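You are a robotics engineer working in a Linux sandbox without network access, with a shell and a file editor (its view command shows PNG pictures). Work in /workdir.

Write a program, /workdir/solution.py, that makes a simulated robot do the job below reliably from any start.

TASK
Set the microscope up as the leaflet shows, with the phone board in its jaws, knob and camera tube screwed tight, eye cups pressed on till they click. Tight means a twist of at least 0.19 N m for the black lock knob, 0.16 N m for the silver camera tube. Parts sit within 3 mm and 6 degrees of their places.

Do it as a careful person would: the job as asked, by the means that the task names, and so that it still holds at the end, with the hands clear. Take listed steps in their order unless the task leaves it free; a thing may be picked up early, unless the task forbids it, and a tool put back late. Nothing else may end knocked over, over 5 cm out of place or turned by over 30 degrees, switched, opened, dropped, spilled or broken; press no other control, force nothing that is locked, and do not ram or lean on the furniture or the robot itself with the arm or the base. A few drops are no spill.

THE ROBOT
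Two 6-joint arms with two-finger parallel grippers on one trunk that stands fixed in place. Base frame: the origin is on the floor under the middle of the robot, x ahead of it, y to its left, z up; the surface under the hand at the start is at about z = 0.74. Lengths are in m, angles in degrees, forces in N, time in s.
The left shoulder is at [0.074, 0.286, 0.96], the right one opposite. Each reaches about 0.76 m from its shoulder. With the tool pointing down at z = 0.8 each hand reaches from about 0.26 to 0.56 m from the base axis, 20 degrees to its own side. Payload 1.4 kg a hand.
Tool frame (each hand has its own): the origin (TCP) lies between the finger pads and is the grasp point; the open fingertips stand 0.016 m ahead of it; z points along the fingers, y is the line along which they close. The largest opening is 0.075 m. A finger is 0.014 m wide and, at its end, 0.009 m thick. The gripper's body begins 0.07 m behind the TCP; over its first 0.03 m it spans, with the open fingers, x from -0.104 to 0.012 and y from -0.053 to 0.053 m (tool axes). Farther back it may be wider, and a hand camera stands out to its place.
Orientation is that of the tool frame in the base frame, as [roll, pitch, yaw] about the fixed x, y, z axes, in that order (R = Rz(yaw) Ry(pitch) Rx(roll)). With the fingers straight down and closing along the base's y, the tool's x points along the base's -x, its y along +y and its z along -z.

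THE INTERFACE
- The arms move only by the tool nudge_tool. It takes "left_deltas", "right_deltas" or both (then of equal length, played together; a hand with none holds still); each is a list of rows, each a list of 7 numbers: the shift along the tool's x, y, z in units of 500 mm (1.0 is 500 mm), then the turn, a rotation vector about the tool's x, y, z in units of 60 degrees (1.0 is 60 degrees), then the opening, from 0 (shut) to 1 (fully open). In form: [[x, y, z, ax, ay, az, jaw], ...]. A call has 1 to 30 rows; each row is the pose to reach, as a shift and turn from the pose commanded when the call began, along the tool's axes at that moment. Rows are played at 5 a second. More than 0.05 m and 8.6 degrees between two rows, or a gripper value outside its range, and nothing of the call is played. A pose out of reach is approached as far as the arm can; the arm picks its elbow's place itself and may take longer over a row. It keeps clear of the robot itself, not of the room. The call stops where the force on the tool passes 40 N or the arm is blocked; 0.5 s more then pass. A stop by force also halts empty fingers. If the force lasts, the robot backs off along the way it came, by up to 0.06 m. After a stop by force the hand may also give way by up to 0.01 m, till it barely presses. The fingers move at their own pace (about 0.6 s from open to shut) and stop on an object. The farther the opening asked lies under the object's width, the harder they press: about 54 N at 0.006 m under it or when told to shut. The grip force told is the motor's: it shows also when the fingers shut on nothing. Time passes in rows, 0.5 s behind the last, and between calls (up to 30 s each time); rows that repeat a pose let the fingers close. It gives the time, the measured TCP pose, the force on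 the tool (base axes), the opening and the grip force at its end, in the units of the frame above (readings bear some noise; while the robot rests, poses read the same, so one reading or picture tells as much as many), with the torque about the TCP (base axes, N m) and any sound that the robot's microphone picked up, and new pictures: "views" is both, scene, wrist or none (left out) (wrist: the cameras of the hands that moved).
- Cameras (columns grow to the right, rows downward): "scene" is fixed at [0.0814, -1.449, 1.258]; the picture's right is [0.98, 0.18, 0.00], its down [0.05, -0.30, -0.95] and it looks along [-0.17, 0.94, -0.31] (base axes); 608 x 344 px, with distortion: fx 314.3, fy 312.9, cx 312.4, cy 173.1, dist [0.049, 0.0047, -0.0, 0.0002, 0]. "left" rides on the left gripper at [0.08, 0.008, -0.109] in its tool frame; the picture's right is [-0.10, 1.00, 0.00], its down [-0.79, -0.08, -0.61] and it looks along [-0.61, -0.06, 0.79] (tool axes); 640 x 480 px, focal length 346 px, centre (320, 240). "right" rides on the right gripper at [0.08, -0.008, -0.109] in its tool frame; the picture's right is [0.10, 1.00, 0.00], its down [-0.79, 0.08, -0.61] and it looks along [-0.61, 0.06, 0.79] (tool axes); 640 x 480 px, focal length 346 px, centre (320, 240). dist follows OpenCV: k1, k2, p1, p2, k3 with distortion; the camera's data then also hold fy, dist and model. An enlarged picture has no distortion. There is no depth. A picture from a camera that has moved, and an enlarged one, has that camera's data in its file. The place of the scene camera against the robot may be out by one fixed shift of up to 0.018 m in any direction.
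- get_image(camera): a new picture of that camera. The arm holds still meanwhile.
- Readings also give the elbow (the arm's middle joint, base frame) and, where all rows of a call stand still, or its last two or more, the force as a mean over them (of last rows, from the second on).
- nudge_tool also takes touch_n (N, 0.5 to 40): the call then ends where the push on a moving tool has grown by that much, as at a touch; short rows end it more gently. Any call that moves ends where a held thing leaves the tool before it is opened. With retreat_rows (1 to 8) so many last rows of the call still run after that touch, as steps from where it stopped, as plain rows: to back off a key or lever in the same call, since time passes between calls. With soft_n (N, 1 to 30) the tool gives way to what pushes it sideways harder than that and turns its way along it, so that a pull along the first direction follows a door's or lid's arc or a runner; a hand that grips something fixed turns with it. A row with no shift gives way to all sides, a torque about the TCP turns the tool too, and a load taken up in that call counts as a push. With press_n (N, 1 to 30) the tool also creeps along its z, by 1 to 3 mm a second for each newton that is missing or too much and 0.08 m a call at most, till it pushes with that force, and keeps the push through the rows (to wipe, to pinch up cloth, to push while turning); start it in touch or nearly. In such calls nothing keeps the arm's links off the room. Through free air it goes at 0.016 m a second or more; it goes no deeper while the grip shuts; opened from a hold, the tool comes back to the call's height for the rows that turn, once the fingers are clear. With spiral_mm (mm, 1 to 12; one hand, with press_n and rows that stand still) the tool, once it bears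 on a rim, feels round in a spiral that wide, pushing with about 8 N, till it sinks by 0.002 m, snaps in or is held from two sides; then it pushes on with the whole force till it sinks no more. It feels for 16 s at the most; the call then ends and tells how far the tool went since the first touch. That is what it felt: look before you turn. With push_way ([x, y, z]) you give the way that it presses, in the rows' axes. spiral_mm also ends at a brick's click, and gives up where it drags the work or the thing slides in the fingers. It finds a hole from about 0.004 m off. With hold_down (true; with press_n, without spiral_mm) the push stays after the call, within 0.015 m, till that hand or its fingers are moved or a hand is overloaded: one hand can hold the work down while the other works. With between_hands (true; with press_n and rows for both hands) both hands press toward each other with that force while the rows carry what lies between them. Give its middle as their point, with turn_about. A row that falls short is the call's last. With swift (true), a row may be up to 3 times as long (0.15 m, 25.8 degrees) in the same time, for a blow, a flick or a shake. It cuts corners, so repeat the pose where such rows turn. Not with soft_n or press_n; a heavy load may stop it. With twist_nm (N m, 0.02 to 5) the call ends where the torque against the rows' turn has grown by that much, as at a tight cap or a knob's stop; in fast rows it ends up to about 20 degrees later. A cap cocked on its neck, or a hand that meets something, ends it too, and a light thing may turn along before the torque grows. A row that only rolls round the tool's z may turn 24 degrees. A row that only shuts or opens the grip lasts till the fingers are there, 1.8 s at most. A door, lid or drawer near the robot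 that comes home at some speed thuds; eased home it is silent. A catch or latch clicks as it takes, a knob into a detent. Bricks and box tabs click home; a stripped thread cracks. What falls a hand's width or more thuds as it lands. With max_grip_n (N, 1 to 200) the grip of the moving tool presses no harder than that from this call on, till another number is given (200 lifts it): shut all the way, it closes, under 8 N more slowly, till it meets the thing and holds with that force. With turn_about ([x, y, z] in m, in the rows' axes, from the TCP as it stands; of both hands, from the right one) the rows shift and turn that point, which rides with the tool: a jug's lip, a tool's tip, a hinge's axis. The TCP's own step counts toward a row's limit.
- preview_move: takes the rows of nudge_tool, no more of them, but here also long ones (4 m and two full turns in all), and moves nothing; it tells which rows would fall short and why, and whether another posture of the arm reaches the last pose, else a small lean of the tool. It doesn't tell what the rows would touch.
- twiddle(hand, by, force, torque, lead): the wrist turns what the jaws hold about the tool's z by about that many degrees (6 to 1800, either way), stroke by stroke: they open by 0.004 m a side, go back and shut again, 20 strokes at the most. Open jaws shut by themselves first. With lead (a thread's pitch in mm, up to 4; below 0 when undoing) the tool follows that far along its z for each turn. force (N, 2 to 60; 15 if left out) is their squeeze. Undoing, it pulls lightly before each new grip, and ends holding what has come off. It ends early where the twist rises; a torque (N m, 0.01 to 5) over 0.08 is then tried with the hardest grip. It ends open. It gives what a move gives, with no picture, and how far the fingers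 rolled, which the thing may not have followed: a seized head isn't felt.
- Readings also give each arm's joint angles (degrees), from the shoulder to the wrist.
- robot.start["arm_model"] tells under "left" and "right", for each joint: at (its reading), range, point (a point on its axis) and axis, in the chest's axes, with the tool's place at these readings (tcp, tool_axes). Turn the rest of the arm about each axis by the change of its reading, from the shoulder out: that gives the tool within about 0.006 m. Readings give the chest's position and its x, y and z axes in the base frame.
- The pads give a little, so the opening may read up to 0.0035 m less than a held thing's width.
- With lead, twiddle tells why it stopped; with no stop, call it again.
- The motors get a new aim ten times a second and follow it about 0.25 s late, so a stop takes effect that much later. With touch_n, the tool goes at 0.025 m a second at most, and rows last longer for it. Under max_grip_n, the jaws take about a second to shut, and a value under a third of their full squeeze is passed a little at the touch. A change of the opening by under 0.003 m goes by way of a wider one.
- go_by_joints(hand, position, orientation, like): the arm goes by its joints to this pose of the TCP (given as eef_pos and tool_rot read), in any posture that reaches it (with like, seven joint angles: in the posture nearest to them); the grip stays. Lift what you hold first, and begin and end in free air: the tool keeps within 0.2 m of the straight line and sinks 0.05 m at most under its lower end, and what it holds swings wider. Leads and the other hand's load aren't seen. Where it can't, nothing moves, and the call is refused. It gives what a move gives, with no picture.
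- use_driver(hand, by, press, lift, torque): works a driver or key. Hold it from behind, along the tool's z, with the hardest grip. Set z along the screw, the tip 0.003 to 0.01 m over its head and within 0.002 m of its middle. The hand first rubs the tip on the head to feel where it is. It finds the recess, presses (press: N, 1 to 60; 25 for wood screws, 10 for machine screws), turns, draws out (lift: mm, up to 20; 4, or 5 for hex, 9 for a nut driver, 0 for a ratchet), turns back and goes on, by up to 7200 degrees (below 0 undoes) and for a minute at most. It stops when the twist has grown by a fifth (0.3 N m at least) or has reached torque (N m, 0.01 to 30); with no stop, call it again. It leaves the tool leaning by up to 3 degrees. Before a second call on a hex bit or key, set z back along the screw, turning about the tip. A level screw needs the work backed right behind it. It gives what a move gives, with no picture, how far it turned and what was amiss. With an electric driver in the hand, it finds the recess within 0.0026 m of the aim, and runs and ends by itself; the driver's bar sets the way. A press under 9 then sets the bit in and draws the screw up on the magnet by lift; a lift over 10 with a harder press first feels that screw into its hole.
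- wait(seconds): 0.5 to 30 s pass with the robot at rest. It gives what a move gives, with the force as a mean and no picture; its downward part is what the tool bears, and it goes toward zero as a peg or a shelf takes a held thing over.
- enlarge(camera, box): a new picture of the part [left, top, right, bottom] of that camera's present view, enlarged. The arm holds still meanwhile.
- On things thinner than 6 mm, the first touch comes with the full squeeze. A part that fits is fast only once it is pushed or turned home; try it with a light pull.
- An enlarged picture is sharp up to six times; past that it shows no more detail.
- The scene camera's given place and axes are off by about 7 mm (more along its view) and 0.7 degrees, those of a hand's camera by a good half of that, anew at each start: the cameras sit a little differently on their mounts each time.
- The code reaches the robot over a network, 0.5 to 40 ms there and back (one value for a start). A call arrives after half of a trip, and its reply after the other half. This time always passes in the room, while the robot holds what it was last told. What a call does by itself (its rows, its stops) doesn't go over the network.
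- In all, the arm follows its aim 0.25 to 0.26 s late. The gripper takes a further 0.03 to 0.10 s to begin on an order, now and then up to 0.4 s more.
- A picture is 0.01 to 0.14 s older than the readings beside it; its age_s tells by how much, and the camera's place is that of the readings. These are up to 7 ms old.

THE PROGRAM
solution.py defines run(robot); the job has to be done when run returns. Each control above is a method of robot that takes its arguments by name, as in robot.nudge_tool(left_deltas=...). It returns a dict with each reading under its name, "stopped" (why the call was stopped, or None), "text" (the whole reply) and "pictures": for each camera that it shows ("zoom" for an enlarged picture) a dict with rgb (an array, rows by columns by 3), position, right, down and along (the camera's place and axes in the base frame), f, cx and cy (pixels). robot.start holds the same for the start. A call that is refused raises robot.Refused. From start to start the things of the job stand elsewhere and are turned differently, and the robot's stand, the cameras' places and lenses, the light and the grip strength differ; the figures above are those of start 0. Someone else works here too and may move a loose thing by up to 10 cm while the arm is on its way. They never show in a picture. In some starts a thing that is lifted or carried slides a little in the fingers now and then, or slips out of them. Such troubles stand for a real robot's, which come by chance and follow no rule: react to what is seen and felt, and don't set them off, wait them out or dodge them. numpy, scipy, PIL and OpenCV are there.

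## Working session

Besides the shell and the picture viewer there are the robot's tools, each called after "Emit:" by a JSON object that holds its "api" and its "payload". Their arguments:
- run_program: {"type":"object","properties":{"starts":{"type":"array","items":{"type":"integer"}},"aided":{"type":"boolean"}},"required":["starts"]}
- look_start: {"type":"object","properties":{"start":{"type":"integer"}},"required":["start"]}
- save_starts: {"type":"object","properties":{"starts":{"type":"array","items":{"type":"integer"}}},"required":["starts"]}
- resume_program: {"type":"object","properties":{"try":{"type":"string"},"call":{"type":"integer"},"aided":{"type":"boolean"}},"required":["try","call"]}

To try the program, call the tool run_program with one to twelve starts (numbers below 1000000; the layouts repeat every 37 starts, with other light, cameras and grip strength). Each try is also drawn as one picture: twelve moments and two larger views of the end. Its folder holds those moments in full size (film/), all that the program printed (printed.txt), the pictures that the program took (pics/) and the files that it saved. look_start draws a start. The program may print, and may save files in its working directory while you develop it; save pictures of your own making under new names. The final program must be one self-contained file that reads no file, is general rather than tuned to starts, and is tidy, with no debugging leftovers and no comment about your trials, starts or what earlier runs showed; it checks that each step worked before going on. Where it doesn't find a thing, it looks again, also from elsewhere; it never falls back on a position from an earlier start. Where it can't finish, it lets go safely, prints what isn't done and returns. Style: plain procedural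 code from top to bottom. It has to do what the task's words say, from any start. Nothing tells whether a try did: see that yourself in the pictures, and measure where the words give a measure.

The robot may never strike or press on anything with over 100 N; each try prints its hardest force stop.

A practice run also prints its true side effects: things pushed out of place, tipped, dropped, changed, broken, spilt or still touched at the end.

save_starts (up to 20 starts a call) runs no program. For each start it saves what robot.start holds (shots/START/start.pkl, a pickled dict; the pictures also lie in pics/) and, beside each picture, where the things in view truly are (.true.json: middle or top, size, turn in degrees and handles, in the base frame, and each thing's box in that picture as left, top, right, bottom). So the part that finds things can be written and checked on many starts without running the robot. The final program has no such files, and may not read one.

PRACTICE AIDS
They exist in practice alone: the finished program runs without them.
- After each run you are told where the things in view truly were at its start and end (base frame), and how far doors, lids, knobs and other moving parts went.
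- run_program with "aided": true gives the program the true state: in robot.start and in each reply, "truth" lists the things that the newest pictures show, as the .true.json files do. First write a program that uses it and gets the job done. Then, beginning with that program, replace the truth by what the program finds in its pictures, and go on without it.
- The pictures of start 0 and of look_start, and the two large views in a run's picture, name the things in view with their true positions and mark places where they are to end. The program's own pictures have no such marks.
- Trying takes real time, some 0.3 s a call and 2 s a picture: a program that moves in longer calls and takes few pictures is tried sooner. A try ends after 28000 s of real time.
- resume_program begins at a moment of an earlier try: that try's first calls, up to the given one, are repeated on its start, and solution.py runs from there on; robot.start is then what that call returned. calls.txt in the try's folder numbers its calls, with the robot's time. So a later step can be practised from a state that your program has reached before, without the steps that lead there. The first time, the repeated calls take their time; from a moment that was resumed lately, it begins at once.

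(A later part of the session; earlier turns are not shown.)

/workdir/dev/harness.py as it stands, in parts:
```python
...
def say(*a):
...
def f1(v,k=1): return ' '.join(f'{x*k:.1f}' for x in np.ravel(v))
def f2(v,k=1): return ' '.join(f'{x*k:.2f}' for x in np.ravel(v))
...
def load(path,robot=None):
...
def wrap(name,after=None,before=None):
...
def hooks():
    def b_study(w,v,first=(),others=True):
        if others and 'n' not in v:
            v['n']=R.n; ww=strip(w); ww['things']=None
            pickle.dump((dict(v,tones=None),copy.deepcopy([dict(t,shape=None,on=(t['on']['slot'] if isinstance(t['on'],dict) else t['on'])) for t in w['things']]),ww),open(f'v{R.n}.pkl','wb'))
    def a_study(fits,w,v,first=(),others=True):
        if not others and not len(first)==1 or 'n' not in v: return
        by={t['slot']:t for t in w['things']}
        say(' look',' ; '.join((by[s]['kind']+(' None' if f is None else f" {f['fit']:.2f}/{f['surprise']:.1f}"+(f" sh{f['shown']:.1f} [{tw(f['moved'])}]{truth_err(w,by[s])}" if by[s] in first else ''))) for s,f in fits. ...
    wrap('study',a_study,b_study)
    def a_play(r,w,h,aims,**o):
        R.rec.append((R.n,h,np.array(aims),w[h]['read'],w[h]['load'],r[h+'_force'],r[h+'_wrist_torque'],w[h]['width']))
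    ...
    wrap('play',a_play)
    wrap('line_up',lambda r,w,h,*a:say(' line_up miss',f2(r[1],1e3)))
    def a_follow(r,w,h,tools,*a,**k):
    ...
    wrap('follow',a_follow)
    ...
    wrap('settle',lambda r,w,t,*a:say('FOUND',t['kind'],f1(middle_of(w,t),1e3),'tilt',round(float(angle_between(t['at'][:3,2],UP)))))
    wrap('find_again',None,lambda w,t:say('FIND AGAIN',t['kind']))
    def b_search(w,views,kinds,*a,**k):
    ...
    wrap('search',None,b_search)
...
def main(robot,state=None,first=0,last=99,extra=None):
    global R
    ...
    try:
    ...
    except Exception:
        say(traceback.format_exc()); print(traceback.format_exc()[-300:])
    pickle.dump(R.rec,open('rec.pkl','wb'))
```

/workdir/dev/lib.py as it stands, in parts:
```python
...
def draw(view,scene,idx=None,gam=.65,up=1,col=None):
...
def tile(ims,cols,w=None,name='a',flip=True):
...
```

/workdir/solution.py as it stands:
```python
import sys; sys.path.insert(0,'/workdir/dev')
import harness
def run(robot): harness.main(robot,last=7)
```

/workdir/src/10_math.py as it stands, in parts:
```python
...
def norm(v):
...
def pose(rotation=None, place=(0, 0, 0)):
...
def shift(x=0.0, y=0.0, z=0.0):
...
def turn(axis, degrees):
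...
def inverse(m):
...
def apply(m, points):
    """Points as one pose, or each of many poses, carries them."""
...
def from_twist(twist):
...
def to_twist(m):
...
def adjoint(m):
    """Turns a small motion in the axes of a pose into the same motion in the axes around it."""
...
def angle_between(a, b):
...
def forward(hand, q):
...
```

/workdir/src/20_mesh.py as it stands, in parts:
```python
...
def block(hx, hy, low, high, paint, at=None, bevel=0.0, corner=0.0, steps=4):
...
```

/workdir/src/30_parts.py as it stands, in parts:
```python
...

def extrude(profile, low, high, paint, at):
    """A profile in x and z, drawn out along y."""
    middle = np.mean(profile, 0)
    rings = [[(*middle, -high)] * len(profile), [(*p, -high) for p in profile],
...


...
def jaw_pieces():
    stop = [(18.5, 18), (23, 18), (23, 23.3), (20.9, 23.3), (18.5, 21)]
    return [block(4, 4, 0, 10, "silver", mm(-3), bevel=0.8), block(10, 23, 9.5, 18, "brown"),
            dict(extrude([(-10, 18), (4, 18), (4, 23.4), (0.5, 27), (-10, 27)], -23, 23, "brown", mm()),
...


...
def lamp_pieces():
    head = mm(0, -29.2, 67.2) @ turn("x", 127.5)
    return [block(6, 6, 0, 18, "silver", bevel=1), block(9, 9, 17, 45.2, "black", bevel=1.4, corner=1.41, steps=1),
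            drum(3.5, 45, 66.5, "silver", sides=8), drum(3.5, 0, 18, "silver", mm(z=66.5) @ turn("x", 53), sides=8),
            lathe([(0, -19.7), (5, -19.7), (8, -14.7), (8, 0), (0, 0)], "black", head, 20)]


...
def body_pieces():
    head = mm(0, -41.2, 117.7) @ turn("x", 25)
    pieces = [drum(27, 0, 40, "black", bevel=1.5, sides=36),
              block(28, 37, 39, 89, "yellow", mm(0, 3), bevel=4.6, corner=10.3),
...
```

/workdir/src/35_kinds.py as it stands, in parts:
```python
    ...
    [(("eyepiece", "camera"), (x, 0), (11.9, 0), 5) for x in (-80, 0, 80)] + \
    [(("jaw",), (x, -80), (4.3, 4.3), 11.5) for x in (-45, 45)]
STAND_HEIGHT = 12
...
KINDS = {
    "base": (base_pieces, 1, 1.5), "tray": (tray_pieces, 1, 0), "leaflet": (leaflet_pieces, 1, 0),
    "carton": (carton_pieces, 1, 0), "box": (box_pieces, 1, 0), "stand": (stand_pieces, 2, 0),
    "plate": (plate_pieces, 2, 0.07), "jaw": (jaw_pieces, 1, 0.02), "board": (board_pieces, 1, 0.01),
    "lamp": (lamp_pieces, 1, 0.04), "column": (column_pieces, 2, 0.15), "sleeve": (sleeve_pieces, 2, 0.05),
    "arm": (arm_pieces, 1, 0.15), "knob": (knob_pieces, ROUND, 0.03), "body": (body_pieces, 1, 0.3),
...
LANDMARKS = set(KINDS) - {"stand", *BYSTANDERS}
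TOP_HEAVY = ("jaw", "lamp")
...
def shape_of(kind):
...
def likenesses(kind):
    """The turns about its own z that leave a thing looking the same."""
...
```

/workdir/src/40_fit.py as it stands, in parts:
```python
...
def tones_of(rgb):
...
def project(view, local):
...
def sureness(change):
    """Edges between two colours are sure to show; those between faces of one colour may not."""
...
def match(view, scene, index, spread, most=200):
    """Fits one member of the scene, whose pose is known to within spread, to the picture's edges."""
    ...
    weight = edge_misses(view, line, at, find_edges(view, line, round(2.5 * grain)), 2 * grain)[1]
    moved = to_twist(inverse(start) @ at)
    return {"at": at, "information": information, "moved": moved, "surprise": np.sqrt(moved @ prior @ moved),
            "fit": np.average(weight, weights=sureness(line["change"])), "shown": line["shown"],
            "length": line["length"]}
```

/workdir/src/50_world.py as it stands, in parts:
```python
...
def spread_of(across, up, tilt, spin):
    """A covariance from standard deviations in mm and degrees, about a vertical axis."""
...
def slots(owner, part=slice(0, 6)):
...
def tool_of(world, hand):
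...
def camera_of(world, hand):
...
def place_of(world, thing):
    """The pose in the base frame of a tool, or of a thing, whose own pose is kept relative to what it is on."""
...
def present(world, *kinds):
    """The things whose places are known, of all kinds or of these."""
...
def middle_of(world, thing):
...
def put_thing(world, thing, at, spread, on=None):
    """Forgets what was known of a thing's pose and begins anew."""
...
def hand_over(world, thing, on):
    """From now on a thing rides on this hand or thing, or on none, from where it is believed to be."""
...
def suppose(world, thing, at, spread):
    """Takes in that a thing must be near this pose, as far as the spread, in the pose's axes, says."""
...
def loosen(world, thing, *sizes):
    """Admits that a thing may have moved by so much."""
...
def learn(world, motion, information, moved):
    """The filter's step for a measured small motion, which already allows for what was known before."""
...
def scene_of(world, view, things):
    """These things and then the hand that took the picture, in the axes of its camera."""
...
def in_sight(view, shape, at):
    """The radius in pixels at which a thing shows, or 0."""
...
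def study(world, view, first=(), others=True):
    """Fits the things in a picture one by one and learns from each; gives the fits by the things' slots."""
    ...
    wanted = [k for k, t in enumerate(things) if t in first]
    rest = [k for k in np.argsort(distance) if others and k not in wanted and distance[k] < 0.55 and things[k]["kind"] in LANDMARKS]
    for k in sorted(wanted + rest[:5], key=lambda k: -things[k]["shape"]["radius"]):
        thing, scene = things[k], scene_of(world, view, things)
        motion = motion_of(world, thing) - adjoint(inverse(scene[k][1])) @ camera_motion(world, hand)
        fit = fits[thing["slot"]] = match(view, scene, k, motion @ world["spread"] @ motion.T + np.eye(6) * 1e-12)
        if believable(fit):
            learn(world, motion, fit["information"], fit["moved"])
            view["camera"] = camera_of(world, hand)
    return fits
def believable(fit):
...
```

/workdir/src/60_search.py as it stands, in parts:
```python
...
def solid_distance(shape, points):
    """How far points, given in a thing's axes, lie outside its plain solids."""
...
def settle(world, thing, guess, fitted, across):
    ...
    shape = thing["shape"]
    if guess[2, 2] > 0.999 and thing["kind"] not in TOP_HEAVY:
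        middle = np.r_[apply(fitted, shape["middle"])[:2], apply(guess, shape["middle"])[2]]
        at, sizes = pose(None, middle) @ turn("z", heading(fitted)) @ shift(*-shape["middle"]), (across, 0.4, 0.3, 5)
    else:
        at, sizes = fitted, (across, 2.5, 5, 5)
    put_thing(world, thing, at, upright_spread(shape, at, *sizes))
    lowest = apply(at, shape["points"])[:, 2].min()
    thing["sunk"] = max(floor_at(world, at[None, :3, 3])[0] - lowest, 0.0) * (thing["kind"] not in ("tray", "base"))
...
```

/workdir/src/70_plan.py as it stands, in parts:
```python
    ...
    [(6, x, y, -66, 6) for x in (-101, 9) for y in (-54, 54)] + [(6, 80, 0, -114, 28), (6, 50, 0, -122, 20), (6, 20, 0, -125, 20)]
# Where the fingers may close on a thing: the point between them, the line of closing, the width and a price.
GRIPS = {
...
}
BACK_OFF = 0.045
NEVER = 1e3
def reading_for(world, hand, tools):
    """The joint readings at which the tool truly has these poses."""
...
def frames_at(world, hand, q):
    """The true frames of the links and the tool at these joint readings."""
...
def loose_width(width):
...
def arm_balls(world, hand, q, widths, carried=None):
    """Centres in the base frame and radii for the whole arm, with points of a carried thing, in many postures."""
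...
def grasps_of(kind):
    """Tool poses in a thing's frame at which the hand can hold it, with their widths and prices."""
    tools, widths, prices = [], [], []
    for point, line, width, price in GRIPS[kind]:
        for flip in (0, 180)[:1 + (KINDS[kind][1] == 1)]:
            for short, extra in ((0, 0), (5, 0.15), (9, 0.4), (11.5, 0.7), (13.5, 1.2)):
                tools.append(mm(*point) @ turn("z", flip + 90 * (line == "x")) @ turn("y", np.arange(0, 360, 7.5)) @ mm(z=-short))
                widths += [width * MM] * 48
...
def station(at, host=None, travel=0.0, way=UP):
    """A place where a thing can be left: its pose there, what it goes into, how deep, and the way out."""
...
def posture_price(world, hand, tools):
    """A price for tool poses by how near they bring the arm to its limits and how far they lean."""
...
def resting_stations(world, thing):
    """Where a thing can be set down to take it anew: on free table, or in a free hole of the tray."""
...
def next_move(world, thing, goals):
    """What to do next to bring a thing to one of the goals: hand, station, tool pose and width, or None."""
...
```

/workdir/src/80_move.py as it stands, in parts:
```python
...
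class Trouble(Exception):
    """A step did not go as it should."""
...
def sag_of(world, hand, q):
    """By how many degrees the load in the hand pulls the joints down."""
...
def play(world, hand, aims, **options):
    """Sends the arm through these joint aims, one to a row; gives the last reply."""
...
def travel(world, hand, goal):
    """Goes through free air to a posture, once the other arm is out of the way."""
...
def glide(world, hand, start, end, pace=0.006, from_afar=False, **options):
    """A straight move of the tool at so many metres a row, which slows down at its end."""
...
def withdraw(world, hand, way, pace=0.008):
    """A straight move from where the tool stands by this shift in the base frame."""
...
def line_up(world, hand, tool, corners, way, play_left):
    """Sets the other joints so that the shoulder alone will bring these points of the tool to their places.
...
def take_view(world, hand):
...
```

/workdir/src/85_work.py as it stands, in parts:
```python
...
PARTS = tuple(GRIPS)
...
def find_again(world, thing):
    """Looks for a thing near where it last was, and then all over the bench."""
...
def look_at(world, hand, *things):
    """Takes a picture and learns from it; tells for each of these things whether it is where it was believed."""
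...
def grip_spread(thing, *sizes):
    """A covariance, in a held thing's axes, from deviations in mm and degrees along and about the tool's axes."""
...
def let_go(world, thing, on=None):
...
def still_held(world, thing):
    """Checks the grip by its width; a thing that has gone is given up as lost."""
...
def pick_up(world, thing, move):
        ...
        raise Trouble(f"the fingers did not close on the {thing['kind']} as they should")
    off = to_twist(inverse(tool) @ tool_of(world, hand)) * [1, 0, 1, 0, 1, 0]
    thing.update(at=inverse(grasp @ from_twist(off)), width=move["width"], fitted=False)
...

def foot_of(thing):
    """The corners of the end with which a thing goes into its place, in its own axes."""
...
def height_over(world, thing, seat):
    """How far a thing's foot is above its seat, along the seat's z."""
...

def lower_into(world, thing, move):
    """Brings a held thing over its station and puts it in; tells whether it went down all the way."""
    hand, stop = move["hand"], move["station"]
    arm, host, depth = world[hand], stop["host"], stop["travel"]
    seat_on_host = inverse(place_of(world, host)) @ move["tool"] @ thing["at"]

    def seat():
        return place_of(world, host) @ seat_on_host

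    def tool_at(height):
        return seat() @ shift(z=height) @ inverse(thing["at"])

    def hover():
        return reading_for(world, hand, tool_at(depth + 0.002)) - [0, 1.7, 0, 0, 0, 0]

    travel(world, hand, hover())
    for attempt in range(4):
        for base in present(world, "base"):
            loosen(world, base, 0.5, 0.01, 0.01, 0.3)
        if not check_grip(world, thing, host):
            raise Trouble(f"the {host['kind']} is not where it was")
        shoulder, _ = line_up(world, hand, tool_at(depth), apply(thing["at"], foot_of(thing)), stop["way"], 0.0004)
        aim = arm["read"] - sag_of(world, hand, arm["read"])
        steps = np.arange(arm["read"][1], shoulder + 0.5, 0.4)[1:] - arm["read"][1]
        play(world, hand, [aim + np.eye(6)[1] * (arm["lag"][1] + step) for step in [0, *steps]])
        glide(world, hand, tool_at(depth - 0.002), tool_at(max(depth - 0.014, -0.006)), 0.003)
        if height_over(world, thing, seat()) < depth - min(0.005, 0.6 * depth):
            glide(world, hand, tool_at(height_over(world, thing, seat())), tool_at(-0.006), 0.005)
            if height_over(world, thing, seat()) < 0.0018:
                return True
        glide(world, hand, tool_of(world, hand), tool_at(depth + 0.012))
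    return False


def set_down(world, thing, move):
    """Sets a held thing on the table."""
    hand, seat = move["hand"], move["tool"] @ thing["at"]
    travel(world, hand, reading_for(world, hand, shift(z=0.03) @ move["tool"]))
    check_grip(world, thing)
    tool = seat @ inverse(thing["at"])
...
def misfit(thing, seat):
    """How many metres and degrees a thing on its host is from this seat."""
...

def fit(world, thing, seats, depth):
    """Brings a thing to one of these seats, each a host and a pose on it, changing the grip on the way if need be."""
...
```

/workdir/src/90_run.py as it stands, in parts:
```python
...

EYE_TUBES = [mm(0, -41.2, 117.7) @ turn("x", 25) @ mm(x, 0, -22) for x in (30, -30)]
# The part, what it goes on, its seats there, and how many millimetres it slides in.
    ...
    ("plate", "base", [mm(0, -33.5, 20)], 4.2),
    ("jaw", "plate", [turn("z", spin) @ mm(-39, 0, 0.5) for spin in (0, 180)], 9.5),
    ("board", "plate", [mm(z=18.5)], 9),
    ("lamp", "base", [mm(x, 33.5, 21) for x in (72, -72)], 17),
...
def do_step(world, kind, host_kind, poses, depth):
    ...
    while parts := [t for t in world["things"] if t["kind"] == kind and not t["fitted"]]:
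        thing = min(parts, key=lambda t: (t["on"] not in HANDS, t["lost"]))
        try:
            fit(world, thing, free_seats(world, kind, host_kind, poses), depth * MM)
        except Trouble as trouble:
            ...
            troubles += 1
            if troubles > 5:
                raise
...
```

```bash
cd /workdir && cat > dev/show.py <<'E'
"""show.py run n1 n2 .. [-z zoom] : views with the belief after study"""
import sys; sys.path.insert(0,'/workdir/dev')
from lib import *
def load_view(run,n):
    v,things,w=pickle.load(open(f'/workdir/runs/{run}/v{n}.pkl','rb'))
    v['tones']=cv2.GaussianBlur(tones_of(v['rgb'].astype(np.float32)),(0,0),.7)
    by={t['slot']:t for t in things}
    for t in things:
        t['shape']=shape_of(t['kind'])
        if isinstance(t['on'],int): t['on']=by[t['on']]
    w['things']=things
    return v,w
def overlay(v,w,up=2,box=(160,110,480,350),lines=True):
    v['camera']=camera_of(w,v['hand'])
    th=[t for t in present(w) if in_sight(v,t['shape'],inverse(v['camera'])@place_of(w,t))]
    sc=scene_of(w,v,th)
    im=draw(v,sc,range(len(th)) if lines else [],up=up)
    return im[box[1]*up:box[3]*up,box[0]*up:box[2]*up]
if __name__=='__main__':
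    a=sys.argv[1:]; box=(200,120,440,300); W=520
    if a[0]=='-w': a=a[1:]; box=(0,0,640,480)
    if a[0]=='-m': a=a[1:]; box=(140,70,500,340)
    ims=[]
    for n in a[1:]:
        raw=n.endswith('r'); n=n.rstrip('r')
        v,w=load_view(a[0],n); study(w,v,[t for t in w['things'] if t['on'] and not t['fitted']])
        ims.append((n,overlay(v,w,1 if box[2]==640 else 2,box,not raw)))
    tile(ims,2 if len(ims)>1 else 1,W)
E
grep "look" runs/017_start2/log.txt | sed -n '3,11p' | cut -c1-260; ls runs/017_start2 | grep '^v' | tr '\n' ' '; python dev/show.py 017_start2 78 78r 65 45
```

```text
[45 208s]  look tray 0.91/2.3 ; base 0.68/2.0 sh0.8 [-1.0 0.5 0.3 | 0.1 -0.2 -0.0] err -5.0 -1.4 0.3 ; plate 0.90/0.8 sh0.9 [0.2 -0.0 0.5 | 0.0 -0.2 0.0] err -5.1 -1.1 1.0 ; lamp 0.37/1.0 ; lamp None ; tube None ; cup None
[53 221s]  look tray 0.93/2.5 ; base 0.69/2.2 sh0.8 [0.5 0.4 0.5 | 0.0 -0.2 0.1] err -4.7 -1.5 0.4 ; column None ; plate 0.90/1.1 sh0.9 [-0.1 0.0 0.1 | 0.0 1.4 -0.0] err -4.4 -1.4 0.8 ; lamp 0.76/0.8 ; tube None ; cup None
[65 238s]  look tray 0.90/1.3 ; base 0.75/1.4 ; plate 0.82/1.0 sh1.0 [0.5 0.0 1.3 | -0.1 -0.4 0.0] err -4.2 -1.9 1.6 ; lamp 0.34/0.4 ; camera None ; jaw None
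[69 268s]  look tube None ; jaw 0.78/1.3 sh1.0 [-1.2 -1.2 -0.1 | 0.8 0.4 0.2] err 3.6 0.5 1.2
[74 277s]  look tube 0.77/1.4 ; jaw 0.78/1.2 sh0.8 [1.4 0.1 -0.5 | 0.2 -0.8 -0.5] err 3.7 1.6 -1.3
[77 291s]  look tray None ; base 0.79/1.1 ; body None ; arm None ; plate 0.86/1.3 sh0.9 [-0.3 -0.1 0.3 | -0.0 0.0 0.0] err -4.0 -1.3 0.5 ; jaw 0.79/0.5 sh0.8 [-0.0 0.0 -0.2 | 0.1 0.4 -0.1] err -4.3 -2.0 -1.5 ; knob None
[84 307s]  look tray 0.96/1.7 ; base 0.71/1.8 ; body None ; plate 0.85/1.9 sh0.7 [-0.2 -0.1 0.3 | -0.1 -0.0 -0.0] err -4.0 -0.6 0.7 ; jaw 0.78/0.1 sh0.8 [0.0 0.0 0.0 | 0.0 0.0 0.0] err -3.2 -0.9 -1.3 ; knob None
[91 320s]  look tray 0.95/0.3 ; base 0.71/0.7 ; body None ; plate 0.87/0.9 sh0.7 [-0.1 -0.1 0.1 | -0.1 -0.0 -0.0] err -3.9 -0.5 0.8 ; jaw 0.77/0.1 sh0.8 [-0.0 0.0 0.0 | 0.0 0.0 0.0] err -3.0 -0.5 -1.8 ; knob None
[97 330s]  look tray 0.96/1.5 ; base 0.68/0.6 ; body None ; plate 0.87/0.8 sh0.7 [-0.1 -0.0 0.1 | -0.0 -0.0 -0.0] err -3.9 -0.4 0.8 ; jaw 0.78/0.1 sh0.8 [0.0 0.0 0.0 | 0.0 -0.0 0.0] err -3.1 -1.0 -1.6 ; knob None
v108.pkl v114.pkl v120.pkl v126.pkl v133.pkl v135.pkl v143.pkl v145.pkl v147.pkl v153.pkl v155.pkl v163.pkl v165.pkl v170.pkl v172.pkl v183.pkl v38.pkl v42.pkl v45.pkl v53.pkl v65.pkl v69.pkl v74.pkl v77.pkl v84.pkl v91.pkl v97.pkl Traceback (most recent call last):
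  File "/workdir/dev/show.py", line 26, in <module>
    v,w=load_view(a[0],n); study(w,v,[t for t in w['things'] if t['on'] and not t['fitted']])
        ~~~~~~~~~^^^^^^^^
  File "/workdir/dev/show.py", line 5, in load_view
    v,things,w=pickle.load(open(f'/workdir/runs/{run}/v{n}.pkl','rb'))
                           ~~~~^^^^^^^^^^^^^^^^^^^^^^^^^^^^^^^^^^^^^^
FileNotFoundError: [Errno 2] No such file or directory: '/workdir/runs/017_start2/v78.pkl'
```

```bash
cd /workdir && python dev/show.py 017_start2 91 91r 65 183
```

```text
(no output)
```

View /workdir/tmp/a.png

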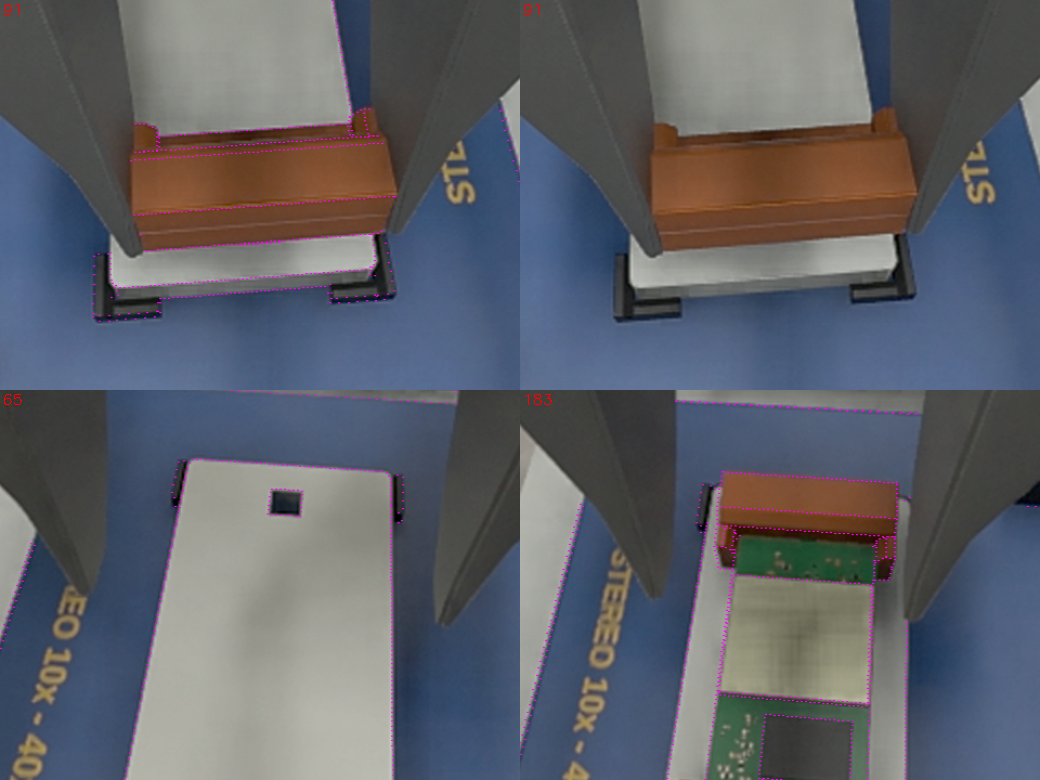

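```bash
cd /workdir && cat > tmp/t4.py <<'E'
import sys; sys.path.insert(0,'/workdir/dev')
from harness import *
def why(w,th,h,st,sel=None):
    g,wd,pr=grasps_of(th['kind'])
    tools=(st['at']@likenesses(th['kind'])@g[:,None]); W=np.repeat(wd,tools.shape[1]); tools=tools.reshape(-1,4,4)
    ok=(tools[:,2,2]<.2)&(posture_price(w,h,tools)<NEVER)
    if sel is not None: ok&=sel(tools)
    tools,W=tools[ok],W[ok]
    if not len(tools): print(h,'no ik'); return
    q=reading_for(w,h,tools); c,r=arm_balls(w,h,q,loose_width(W))
    D={'floor':c[...,2]-TABLE-r}
    ar=c+(forward(h,q)-frames_at(w,h,q)[6])[:,None,:3,3]
    D['trunk']=solid_distance({"solids":[p["solid"] for p in TRUNK]},ar)-np.maximum(r+.012,.037); D['trunk'][:,:7]=1
    for t in present(w):
        if t is not th: D[t['kind']+str(t['slot'])]=solid_distance(t['shape'],apply(inverse(place_of(w,t)),c))-r
    m=np.array([d.min(1) for d in D.values()])
    for k in np.argsort(-m.min(0))[:4]:
        n=list(D)[m[:,k].argmin()]; j=D[n][k].argmin()
        print(h,n,f1(m[:,k].min(),1e3),'ball',f1(apply(inverse(tools[k]),c[k,j]),1e3),'tilt',round(angle_between(tools[k,:3,2],-UP)),'q',f1(q[k]))
if __name__=='__main__':
  n,w=load('runs/017_start0/s0.pkl'); th=present(w,'plate')[0]
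  for h in HANDS: why(w,th,h,station(th['at']))
  n,w=load('runs/017_start2/s3.pkl'); base=present(w,'base')[0]
  for th in present(w,'lamp'):
    print(th['at'].round(2)[:3].tolist())
    for h in HANDS: why(w,th,h,station(th['at']),lambda T:T[:,2,2]>-.8)
  print('goal')
  for h in HANDS: why(w,th,h,station(base['at']@mm(72*-SIDE[h],33.5,21)),lambda T:T[:,2,2]>-.72)
  print([ (round(angle_between(s['at'][:3,2],UP)),s['host'] is not None) for s in resting_stations(w,th)][::8])
E
python tmp/t4.py
```

```text
left floor -8.9 ball 80.1 -0.0 -114.0 tilt 52 q -18.3 79.4 40.7 6.7 78.9 -13.0
left floor -10.1 ball 80.1 -0.0 -114.0 tilt 52 q -18.3 80.3 39.2 7.3 78.9 -12.9
left floor -11.7 ball 80.1 -0.0 -114.0 tilt 52 q -18.2 81.4 37.1 8.2 79.0 -12.9
left floor -14.1 ball 80.1 -0.0 -114.0 tilt 52 q -18.2 83.5 33.4 9.9 79.0 -12.8
right no ik
[[-0.01, -0.59, -0.8, 0.64], [-0.03, -0.8, 0.59, 0.21], [-1.0, 0.03, -0.01, 0.75]]
left floor -4.4 ball 6.5 24.0 16.3 tilt 38 q 3.0 60.1 72.5 15.1 70.6 -25.5
left column120 -4.4 ball 20.0 -0.0 -125.0 tilt 38 q 2.8 59.3 73.3 15.2 70.5 -25.7
left column120 -4.6 ball 20.0 -0.0 -125.0 tilt 38 q 2.7 58.8 73.8 15.2 70.4 -25.7
left column120 -4.7 ball 20.0 -0.0 -125.0 tilt 38 q 2.6 58.4 74.2 15.2 70.4 -25.8
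right no ik
[[0.01, 0.89, 0.46, 0.51], [-0.01, 0.46, -0.89, 0.18], [-1.0, 0.0, 0.01, 0.75]]
left floor 2.1 ball 6.5 -24.1 16.3 tilt 38 q 11.4 47.6 95.2 11.2 62.5 -43.2
left floor 2.0 ball 6.5 -24.1 16.3 tilt 38 q 10.4 46.7 96.9 10.8 62.2 -44.1
left floor 0.5 ball 6.5 -24.1 16.3 tilt 38 q 11.5 47.9 95.0 11.0 62.6 -43.0
left floor 0.4 ball 6.5 -24.1 16.3 tilt 38 q 10.6 47.1 96.7 10.6 62.2 -44.0
right floor -55.8 ball -7.0 -38.0 -82.0 tilt 90 q 31.6 99.1 44.8 -58.8 43.6 88.9
right floor -55.8 ball -7.0 -38.0 -82.0 tilt 90 q 31.8 99.5 43.8 -58.2 43.7 88.9
right floor -55.8 ball -7.0 -38.0 -82.0 tilt 90 q 32.0 100.1 42.5 -57.5 43.9 88.9
right floor -55.9 ball -7.0 -38.0 -82.0 tilt 90 q 32.3 101.0 40.3 -56.2 44.2 88.9
goal
left base60 16.0 ball 6.5 17.6 16.3 tilt 45 q 54.8 26.9 120.7 2.9 126.7 46.8
left base60 15.8 ball 6.5 17.6 16.3 tilt 53 q 57.5 27.1 125.9 -7.3 133.5 45.6
left base60 14.8 ball 6.5 17.6 16.3 tilt 45 q 54.6 27.2 120.6 2.6 126.6 46.6
left base60 14.7 ball 6.5 17.6 16.3 tilt 53 q 57.3 27.5 125.8 -7.7 133.3 45.4
right base60 15.9 ball 6.7 17.6 16.2 tilt 45 q 42.8 9.2 147.3 -17.1 121.1 30.6
right base60 15.6 ball 6.7 17.6 16.2 tilt 53 q 45.8 10.5 153.2 -30.4 127.0 29.6
right base60 14.7 ball 6.7 17.6 16.2 tilt 45 q 42.6 9.8 147.2 -17.6 121.0 30.4
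right base60 14.6 ball 6.7 17.6 16.2 tilt 53 q 45.6 11.1 153.0 -30.9 126.8 29.4
[(90, False), (90, False), (90, False), (90, False), (90, False), (90, False), (90, False), (90, False), (90, False), (0, True)]
```

```bash
cd /workdir && grep FOUND runs/017_start0/log.txt | cut -d' ' -f4- | tr '\n' ';'; python - <<'E'
s=open('src/30_parts.py').read()
s=s.replace('block(4, 4, 0, 10, "silver", mm(-3), bevel=0.8), block(10, 23, 9.5, 18, "brown")','block(4, 4, 0, 9.8, "silver", mm(-2.6), bevel=0.8), block(10, 23, 9, 18, "brown")')
open('src/30_parts.py','w').write(s)
s=open('src/90_run.py').read()
s=s.replace('mm(-39, 0, 0.5) for spin in (0, 180)], 9.5)','mm(-39.4, 0, 1) for spin in (0, 180)], 9)').replace('mm(z=18.5)','mm(z=19)')
open('src/90_run.py','w').write(s)
s=open('src/35_kinds.py').read()
s=s.replace('(4.3, 4.3), 11.5)','(4.3, 4.3), 12)')
open('src/35_kinds.py','w').write(s)

s=open('src/40_fit.py').read()
a=s.index("    moved = to_twist(inverse(start) @ at)\n")
s=s[:a]+'''    moved = to_twist(inverse(start) @ at)
    softer = np.linalg.inv(np.eye(6) + information @ model_spread(shape, at))
    tempered = np.linalg.solve(softer @ information + prior, softer @ (information + prior) @ moved)
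    slid = norm(project(view, apply(at, line["points"])) - project(view, apply(start, line["points"]))).mean()
    return {"at": at, "information": softer @ information, "moved": tempered, "surprise": np.sqrt(tempered @ prior @ tempered),
            "fit": np.average(weight, weights=sureness(line["change"])), "shown": line["shown"],
            "length": line["length"], "slid": slid}


def model_spread(shape, at):
    """How far a fit is out because the shape is not quite the thing's; its distance, told by its size, is out most."""
    middle = apply(at, shape["middle"])
    spread = np.diag([0.0001 ** 2] * 3 + [(0.00025 / shape["radius"]) ** 2] * 3)
    spread[:3, :3] += np.outer(middle, middle) * (0.0004 / shape["radius"]) ** 2
    to_own = adjoint(inverse(at) @ pose(None, middle))
    return to_own @ spread @ to_own.T
'''
open('src/40_fit.py','w').write(s)

s=open('src/50_world.py').read()
s=s.replace('''    rest = [k for k in np.argsort(distance) if others and k not in wanted and distance[k] < 0.55 and things[k]["kind"] in LANDMARKS]
    for k in sorted(wanted + rest[:5], key=lambda k: -things[k]["shape"]["radius"]):
        thing, scene = things[k], scene_of(world, view, things)
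''','''    rest = [k for k in np.argsort(distance) if others and k not in wanted and distance[k] < 0.5 and
            things[k]["kind"] in LANDMARKS and things[k]["on"] not in HANDS]
    for k in sorted(wanted + rest[:5], key=lambda k: -things[k]["shape"]["radius"]):
        thing, scene = things[k], scene_of(world, view, things)
''')
s=s.replace('''        if believable(fit):
            learn(world, motion, fit["information"], fit["moved"])
            view''','''        if believable(fit) and (k in wanted or fit["surprise"] < 3.5):
            learn(world, motion, fit["information"], fit["moved"])
            view''')
open('src/50_world.py','w').write(s)

s=open('src/60_search.py').read()
s=s.replace('''    if guess[2, 2] > 0.999 and thing["kind"] not in TOP_HEAVY:
        middle''','''    if guess[2, 2] > 0.999 and fitted[2, 2] > 0.99:
        middle''')
s=s.replace('''    else:
        at, sizes = fitted, (across, 2.5, 5, 5)
''','''    elif angle_between(guess[2, :3], fitted[2, :3]) < 6:
        at, sizes = shift(z=apply(guess, shape["middle"])[2] - apply(fitted, shape["middle"])[2]) @ fitted, (across, 0.8, 2.5, 5)
    else:
        at, sizes = fitted, (across, 2.5, 5, 5)
''')
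open('src/60_search.py','w').write(s)

s=open('src/70_plan.py').read()
a=s.index("# Where the fingers may close"); b=s.index("BACK_OFF =")
s=s[:a]+'''# Where the fingers may close on a thing: a pose between them whose y is the line of closing, the width and a price.
ACROSS = turn("z", 90)
GRIPS = {
    "plate": [(mm(z=8), 56, 0)],
    "jaw": [(mm(-3, 0, 19), 46, 0), (mm(z=15.5) @ ACROSS, 20, 0.2), (mm(-3, 0, 23) @ ACROSS, 14, 0.6)],
    "board": [(mm(-2, 0, 1.5), 36, 0)],
    "lamp": [(mm(z=z) @ line, 18, 0) for z in (38, 29) for line in (mm(), ACROSS)] + [(LAMP_HEAD @ mm(z=-7), 16, 0.8)],
    "column": [(mm(z=z) @ line, width, price) for z, price in ((122, 0), (85, 0.2)) for line, width in ((mm(), 24), (ACROSS, 30))],
    "sleeve": [(mm(z=36), 40, 0), (mm(z=36) @ ACROSS, 46, 0)],
    "arm": [(mm(z=38), 40.2, 0), (mm(0, -38, 10) @ ACROSS, 30, 0.3)],
    "knob": [(mm(z=13), 36.6, 0)],
    "body": [(mm(0, 8, 72) @ ACROSS, 56, 0), (mm(0, 22, 72) @ ACROSS, 56, 0.3)],
    "tube": [(mm(z=21), 33.8, 0)],
    "camera": [(mm(z=41), 42, 0)],
    "eyepiece": [(mm(z=36), 30, 0)],
    "cup": [(mm(z=11), 34, 0)],
}
'''+s[b:]
s=s.replace("for point, line, width, price in GRIPS[kind]:","for grip, width, price in GRIPS[kind]:").replace('''mm(*point) @ turn("z", flip + 90 * (line == "x")) @''','''grip @ turn("z", flip) @''')
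open('src/70_plan.py','w').write(s)
s=open('src/30_parts.py').read()
s=s.replace('''    head = mm(0, -29.2, 67.2) @ turn("x", 127.5)
''','').replace('"black", head, 20)]','"black", LAMP_HEAD, 20)]').replace('''    head = mm(0, -41.2, 117.7) @ turn("x", 25)
''','    head = BODY_HEAD\n').replace('''

def extrude''','''LAMP_HEAD = mm(0, -29.2, 67.2) @ turn("x", 127.5)
BODY_HEAD = mm(0, -41.2, 117.7) @ turn("x", 25)


def extrude''')
open('src/30_parts.py','w').write(s)

s=open('src/85_work.py').read()
a=s.index("    off = to_twist(inverse(tool) @ tool_of(world, hand)) * [1, 0, 1"); b=s.index("def foot_of")
s=s[:a]+'''    centred = inverse(grasp @ from_twist(to_twist(inverse(tool) @ tool_of(world, hand)) * [1, 0, 1, 0, 1, 0]))
    hand_over(world, thing, hand)
    thing.update(width=move["width"], fitted=False)
    world["spread"][slots(thing), slots(thing)] += grip_spread(thing, 0.6, 3, 0.4, 4, 1.2, 4)
    suppose(world, thing, centred, grip_spread(thing, 30, 0.25, 30, 0.5, 60, 0.5))
    arm["load"] = KINDS[thing["kind"]][2]
    withdraw(world, hand, move["station"]["way"] * (move["station"]["travel"] + 0.03), 0.006)
    check_grip(world, thing, fresh=True)


def check_grip(world, thing, *others, fresh=False):
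    """Sees whether a thing has slid in the fingers, and how far; tells whether the other things were seen too."""
    still_held(world, thing)
    view = take_view(world, thing["on"])
    things = [thing] + [t for t in present(world) if t is not thing]
    wide = grip_spread(thing, 3, 0.3, 3, 0.7, 7, 0.7)
    fit = match(view, scene_of(world, view, things), 0, wide)
    slid = believable(fit) and fit["slid"] > (4 if fresh else 1.3)
    if slid:
        world["spread"][slots(thing), slots(thing)] += wide * min(fit["slid"] / 6, 1) ** 2
    fits = study(world, view, others + (thing,) * bool(slid or fresh))
    return all(believable(fits.get(other["slot"])) for other in others)


'''+s[b:]
a=s.index("def lower_into"); b=s.index("def set_down")
s=s[:a]+'''def lower_into(world, thing, move):
    """Brings a held thing over its station and puts it in, trying beside its first aim if it meets the rim."""
    hand, stop = move["hand"], move["station"]
    arm, host, depth, way = world[hand], stop["host"], stop["travel"], stop["way"]
    seat_on_host = inverse(place_of(world, host)) @ move["tool"] @ thing["at"]
    aside = move["tool"][:3, 1]
    onward = np.cross(aside, way)

    def tool_at(height):
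        return pose(None, offset) @ place_of(world, host) @ seat_on_host @ shift(z=height) @ inverse(thing["at"])

    def height():
        return height_over(world, thing, place_of(world, host) @ seat_on_host)

    offset = np.zeros(3)
    travel(world, hand, reading_for(world, hand, tool_at(depth + 0.002)) - [0, 1.7, 0, 0, 0, 0])
    for attempt, (x, y) in enumerate(((0, 0), (1.2, 0), (-1.2, 0), (0, 0.9), (0, -0.9), (2.4, 0), (-2.4, 0))):
        offset = (x * onward + y * aside) * MM
        if attempt in (0, 1, 3, 5):
            loosen(world, present(world, "base")[0], 0.3, 0.01, 0.01, 0.2)
            if not check_grip(world, thing, host):
                raise Trouble(f"the {host['kind']} is not where it was")
        shoulder, _ = line_up(world, hand, tool_at(depth), apply(thing["at"], foot_of(thing)), way, 0.0004)
        aim = arm["read"] - sag_of(world, hand, arm["read"])
        steps = np.arange(arm["read"][1], shoulder + 0.5, 0.4)[1:] - arm["read"][1]
        play(world, hand, [aim + np.eye(6)[1] * (arm["lag"][1] + step) for step in [0, *steps]])
        glide(world, hand, tool_at(depth - 0.002), tool_at(max(depth - 0.013, -0.006)), 0.003)
        if height() < depth - min(0.006, 0.7 * depth):
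            if depth > 0.007:
                glide(world, hand, tool_at(height() - 0.002), tool_at(-0.006), 0.005)
            if height() < 0.0022:
                return True
        still_held(world, thing)
        glide(world, hand, tool_of(world, hand), tool_at(depth + 0.014))
    arm["failures"].append(arm["read"])
    return False


'''+s[b:]
a=s.index("def fit(")
s=s[:a]+'''def seat_stations(world, seats, depth):
    return [dict(station(place_of(world, host) @ at, host, depth, (place_of(world, host) @ at)[:3, 2]), seat=at) for host, at in seats]


def put_aside(world, thing, away_from):
    """Carries a thing to a free place on the table, well away from these places; tells whether there was a way."""
    for _ in range(6):
        goals = [stop for stop in resting_stations(world, thing) if stop["host"] is None and
                 norm(away_from - stop["at"][:3, 3]).min() > 0.17]
        move = next_move(world, thing, goals) if goals else None
        if move is None:
            return False
        carry_out(world, thing, move)
        if any(move["station"] is goal for goal in goals):
            return True
    return False


def make_room(world, thing, goals):
    """Moves the loose part away that stands in the way of a thing; tells whether there was one."""
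    ends = np.array([middle_of(world, thing), goals[0]["at"][:3, 3]])
    near = [(norm(ends - middle_of(world, t)).min(), t) for t in present(world, *PARTS) if t is not thing and not t["fitted"]]
    for distance, other in sorted(near, key=lambda pair: pair[0])[:6]:
        other["lost"] = True
        helps = distance < 0.25 and next_move(world, thing, goals)
        other["lost"] = False
        if helps and put_aside(world, other, ends):
            return True
    return False


def carry_out(world, thing, move):
    """Picks a thing up, or leaves it at a station, as the move says."""
    stop = move["station"]
    if thing["on"] not in HANDS:
        pick_up(world, thing, move)
    elif stop["host"] is None:
        set_down(world, thing, move)
    elif lower_into(world, thing, move):
        let_go(world, thing, stop["host"])
        seat = stop.get("seat", inverse(place_of(world, stop["host"])) @ stop["at"])
        put_thing(world, thing, seat, spread_of(1, 1.5, 2, 2), stop["host"])
        thing["sunk"] = stop["travel"]
        seen = look_at(world, move["hand"], thing)[0]
        if "seat" in stop:
            gap, angle = misfit(thing, seat)
            if not seen or gap > 0.002 or angle > 4:
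                raise Trouble(f"the {thing['kind']} does not sit right")
            suppose(world, thing, seat, spread_of(0.3, 0.15, 0.3, 0.4))
            thing["fitted"] = True
    else:
        raise Trouble(f"the {thing['kind']} did not go in")


def fit_one(world, parts, seats, depth):
    """Brings one of these parts to one of these seats, each a host and a pose on it, changing the grip if need be."""
    for _ in range(10):
        for thing in parts:
            if thing["lost"]:
                find_again(world, thing)
        goals = seat_stations(world, seats, depth)
        for thing in [t for t in parts if t["on"] in HANDS] or parts:
            if move := next_move(world, thing, goals):
                carry_out(world, thing, move)
                parts = [thing]
                break
        else:
            if not make_room(world, thing, goals):
                raise Trouble(f"no way was found to bring the {thing['kind']} to its place")
        if thing["fitted"]:
            return
    raise Trouble(f"the {parts[0]['kind']} did not get to its place")
'''
open('src/85_work.py','w').write(s)
s=open('src/90_run.py').read()
s=s.replace('''        thing = min(parts, key=lambda t: (t["on"] not in HANDS, t["lost"]))
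''','').replace("fit(world, thing, free_seats","fit_one(world, parts, free_seats").replace('[mm(0, -41.2, 117.7) @ turn("x", 25) @ mm(x','[BODY_HEAD @ mm(x')
s=s.replace("if troubles > 5:",'if troubles > 5 or "no way" in str(trouble):')
open('src/90_run.py','w').write(s)
s=open('dev/harness.py').read()
s=s.replace("for s,f in fits.items()))","for s,f in fits.items() if f or by[s] in first))")
s=s.replace("    wrap('find_again'","    wrap('put_aside',None,lambda w,t,a:say('PUT ASIDE',t['kind']))\n    wrap('find_again'")
s=s.replace("    wrap('line_up'","    wrap('match',lambda r,v,sc,i,*a:i==0 and 'n' not in v and len(sc)>20 and 'paints' not in v and say(' grip',r and (f2(r['fit']),'slid',f1(r['slid']))))\n    wrap('height_over',lambda r,*a:say(' h',f1(r,1e3)))\n    wrap('line_up'")
s=s.replace("print(traceback.format_exc()[-300:])","print(traceback.format_exc()[-120:])")
open('dev/harness.py','w').write(s)
E
python - <<'E'
import sys; sys.path.insert(0,'/workdir/tmp')
from t4 import *
n,w=load('runs/017_start0/s0.pkl'); th=present(w,'plate')[0]; print(th['at'])
g=grasps_of('plate')[0]; T=th['at']@g; k=np.argsort(T[:,2,2])[:3]; print(reading_for(w,'right',T[k]))
E
```

```text
base 414.3 -125.5 773.0 tilt 0;tray 315.1 174.0 750.5 tilt 0;arm 490.5 -450.6 765.0 tilt 0;body 363.2 -289.9 802.0 tilt 0;plate 722.8 499.0 745.0 tilt 0;leaflet 684.2 -194.7 867.6 tilt 0;box 411.2 592.5 775.5 tilt 0;carton 790.2 344.3 825.0 tilt 0;knob 224.9 -99.5 749.5 tilt 0;sleeve 465.1 -277.5 764.0 tilt 0;camera 528.2 26.6 768.0 tilt 0;jaw 277.0 380.8 753.1 tilt 0;jaw 248.4 -187.6 752.3 tilt 1;lamp 508.9 252.1 747.9 tilt 91;cup 608.2 82.6 747.5 tilt 0;tube 398.8 416.4 757.0 tilt 0;cup 555.6 96.7 747.5 tilt 0;board 336.0 -422.4 754.0 tilt 0;lamp 328.0 322.8 748.8 tilt 91;eyepiece 496.5 338.8 766.0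 tilt 0;eyepiece 283.1 -17.1 766.0 tilt 0;column 179.2 215.9 816.5 tilt 0;[[ 0.9983 -0.0575  0.      0.7228]
 [ 0.0575  0.9983  0.      0.499 ]
 [ 0.      0.      1.      0.74  ]
 [ 0.      0.      0.      1.    ]]
[[48.0952 88.5737 13.2759 79.4252 88.8282 46.9467]
 [48.0911 88.3015 13.2759 79.6974 88.8282 46.9427]
 [48.0879 88.0838 13.2759 79.9152 88.8283 46.9394]]
```

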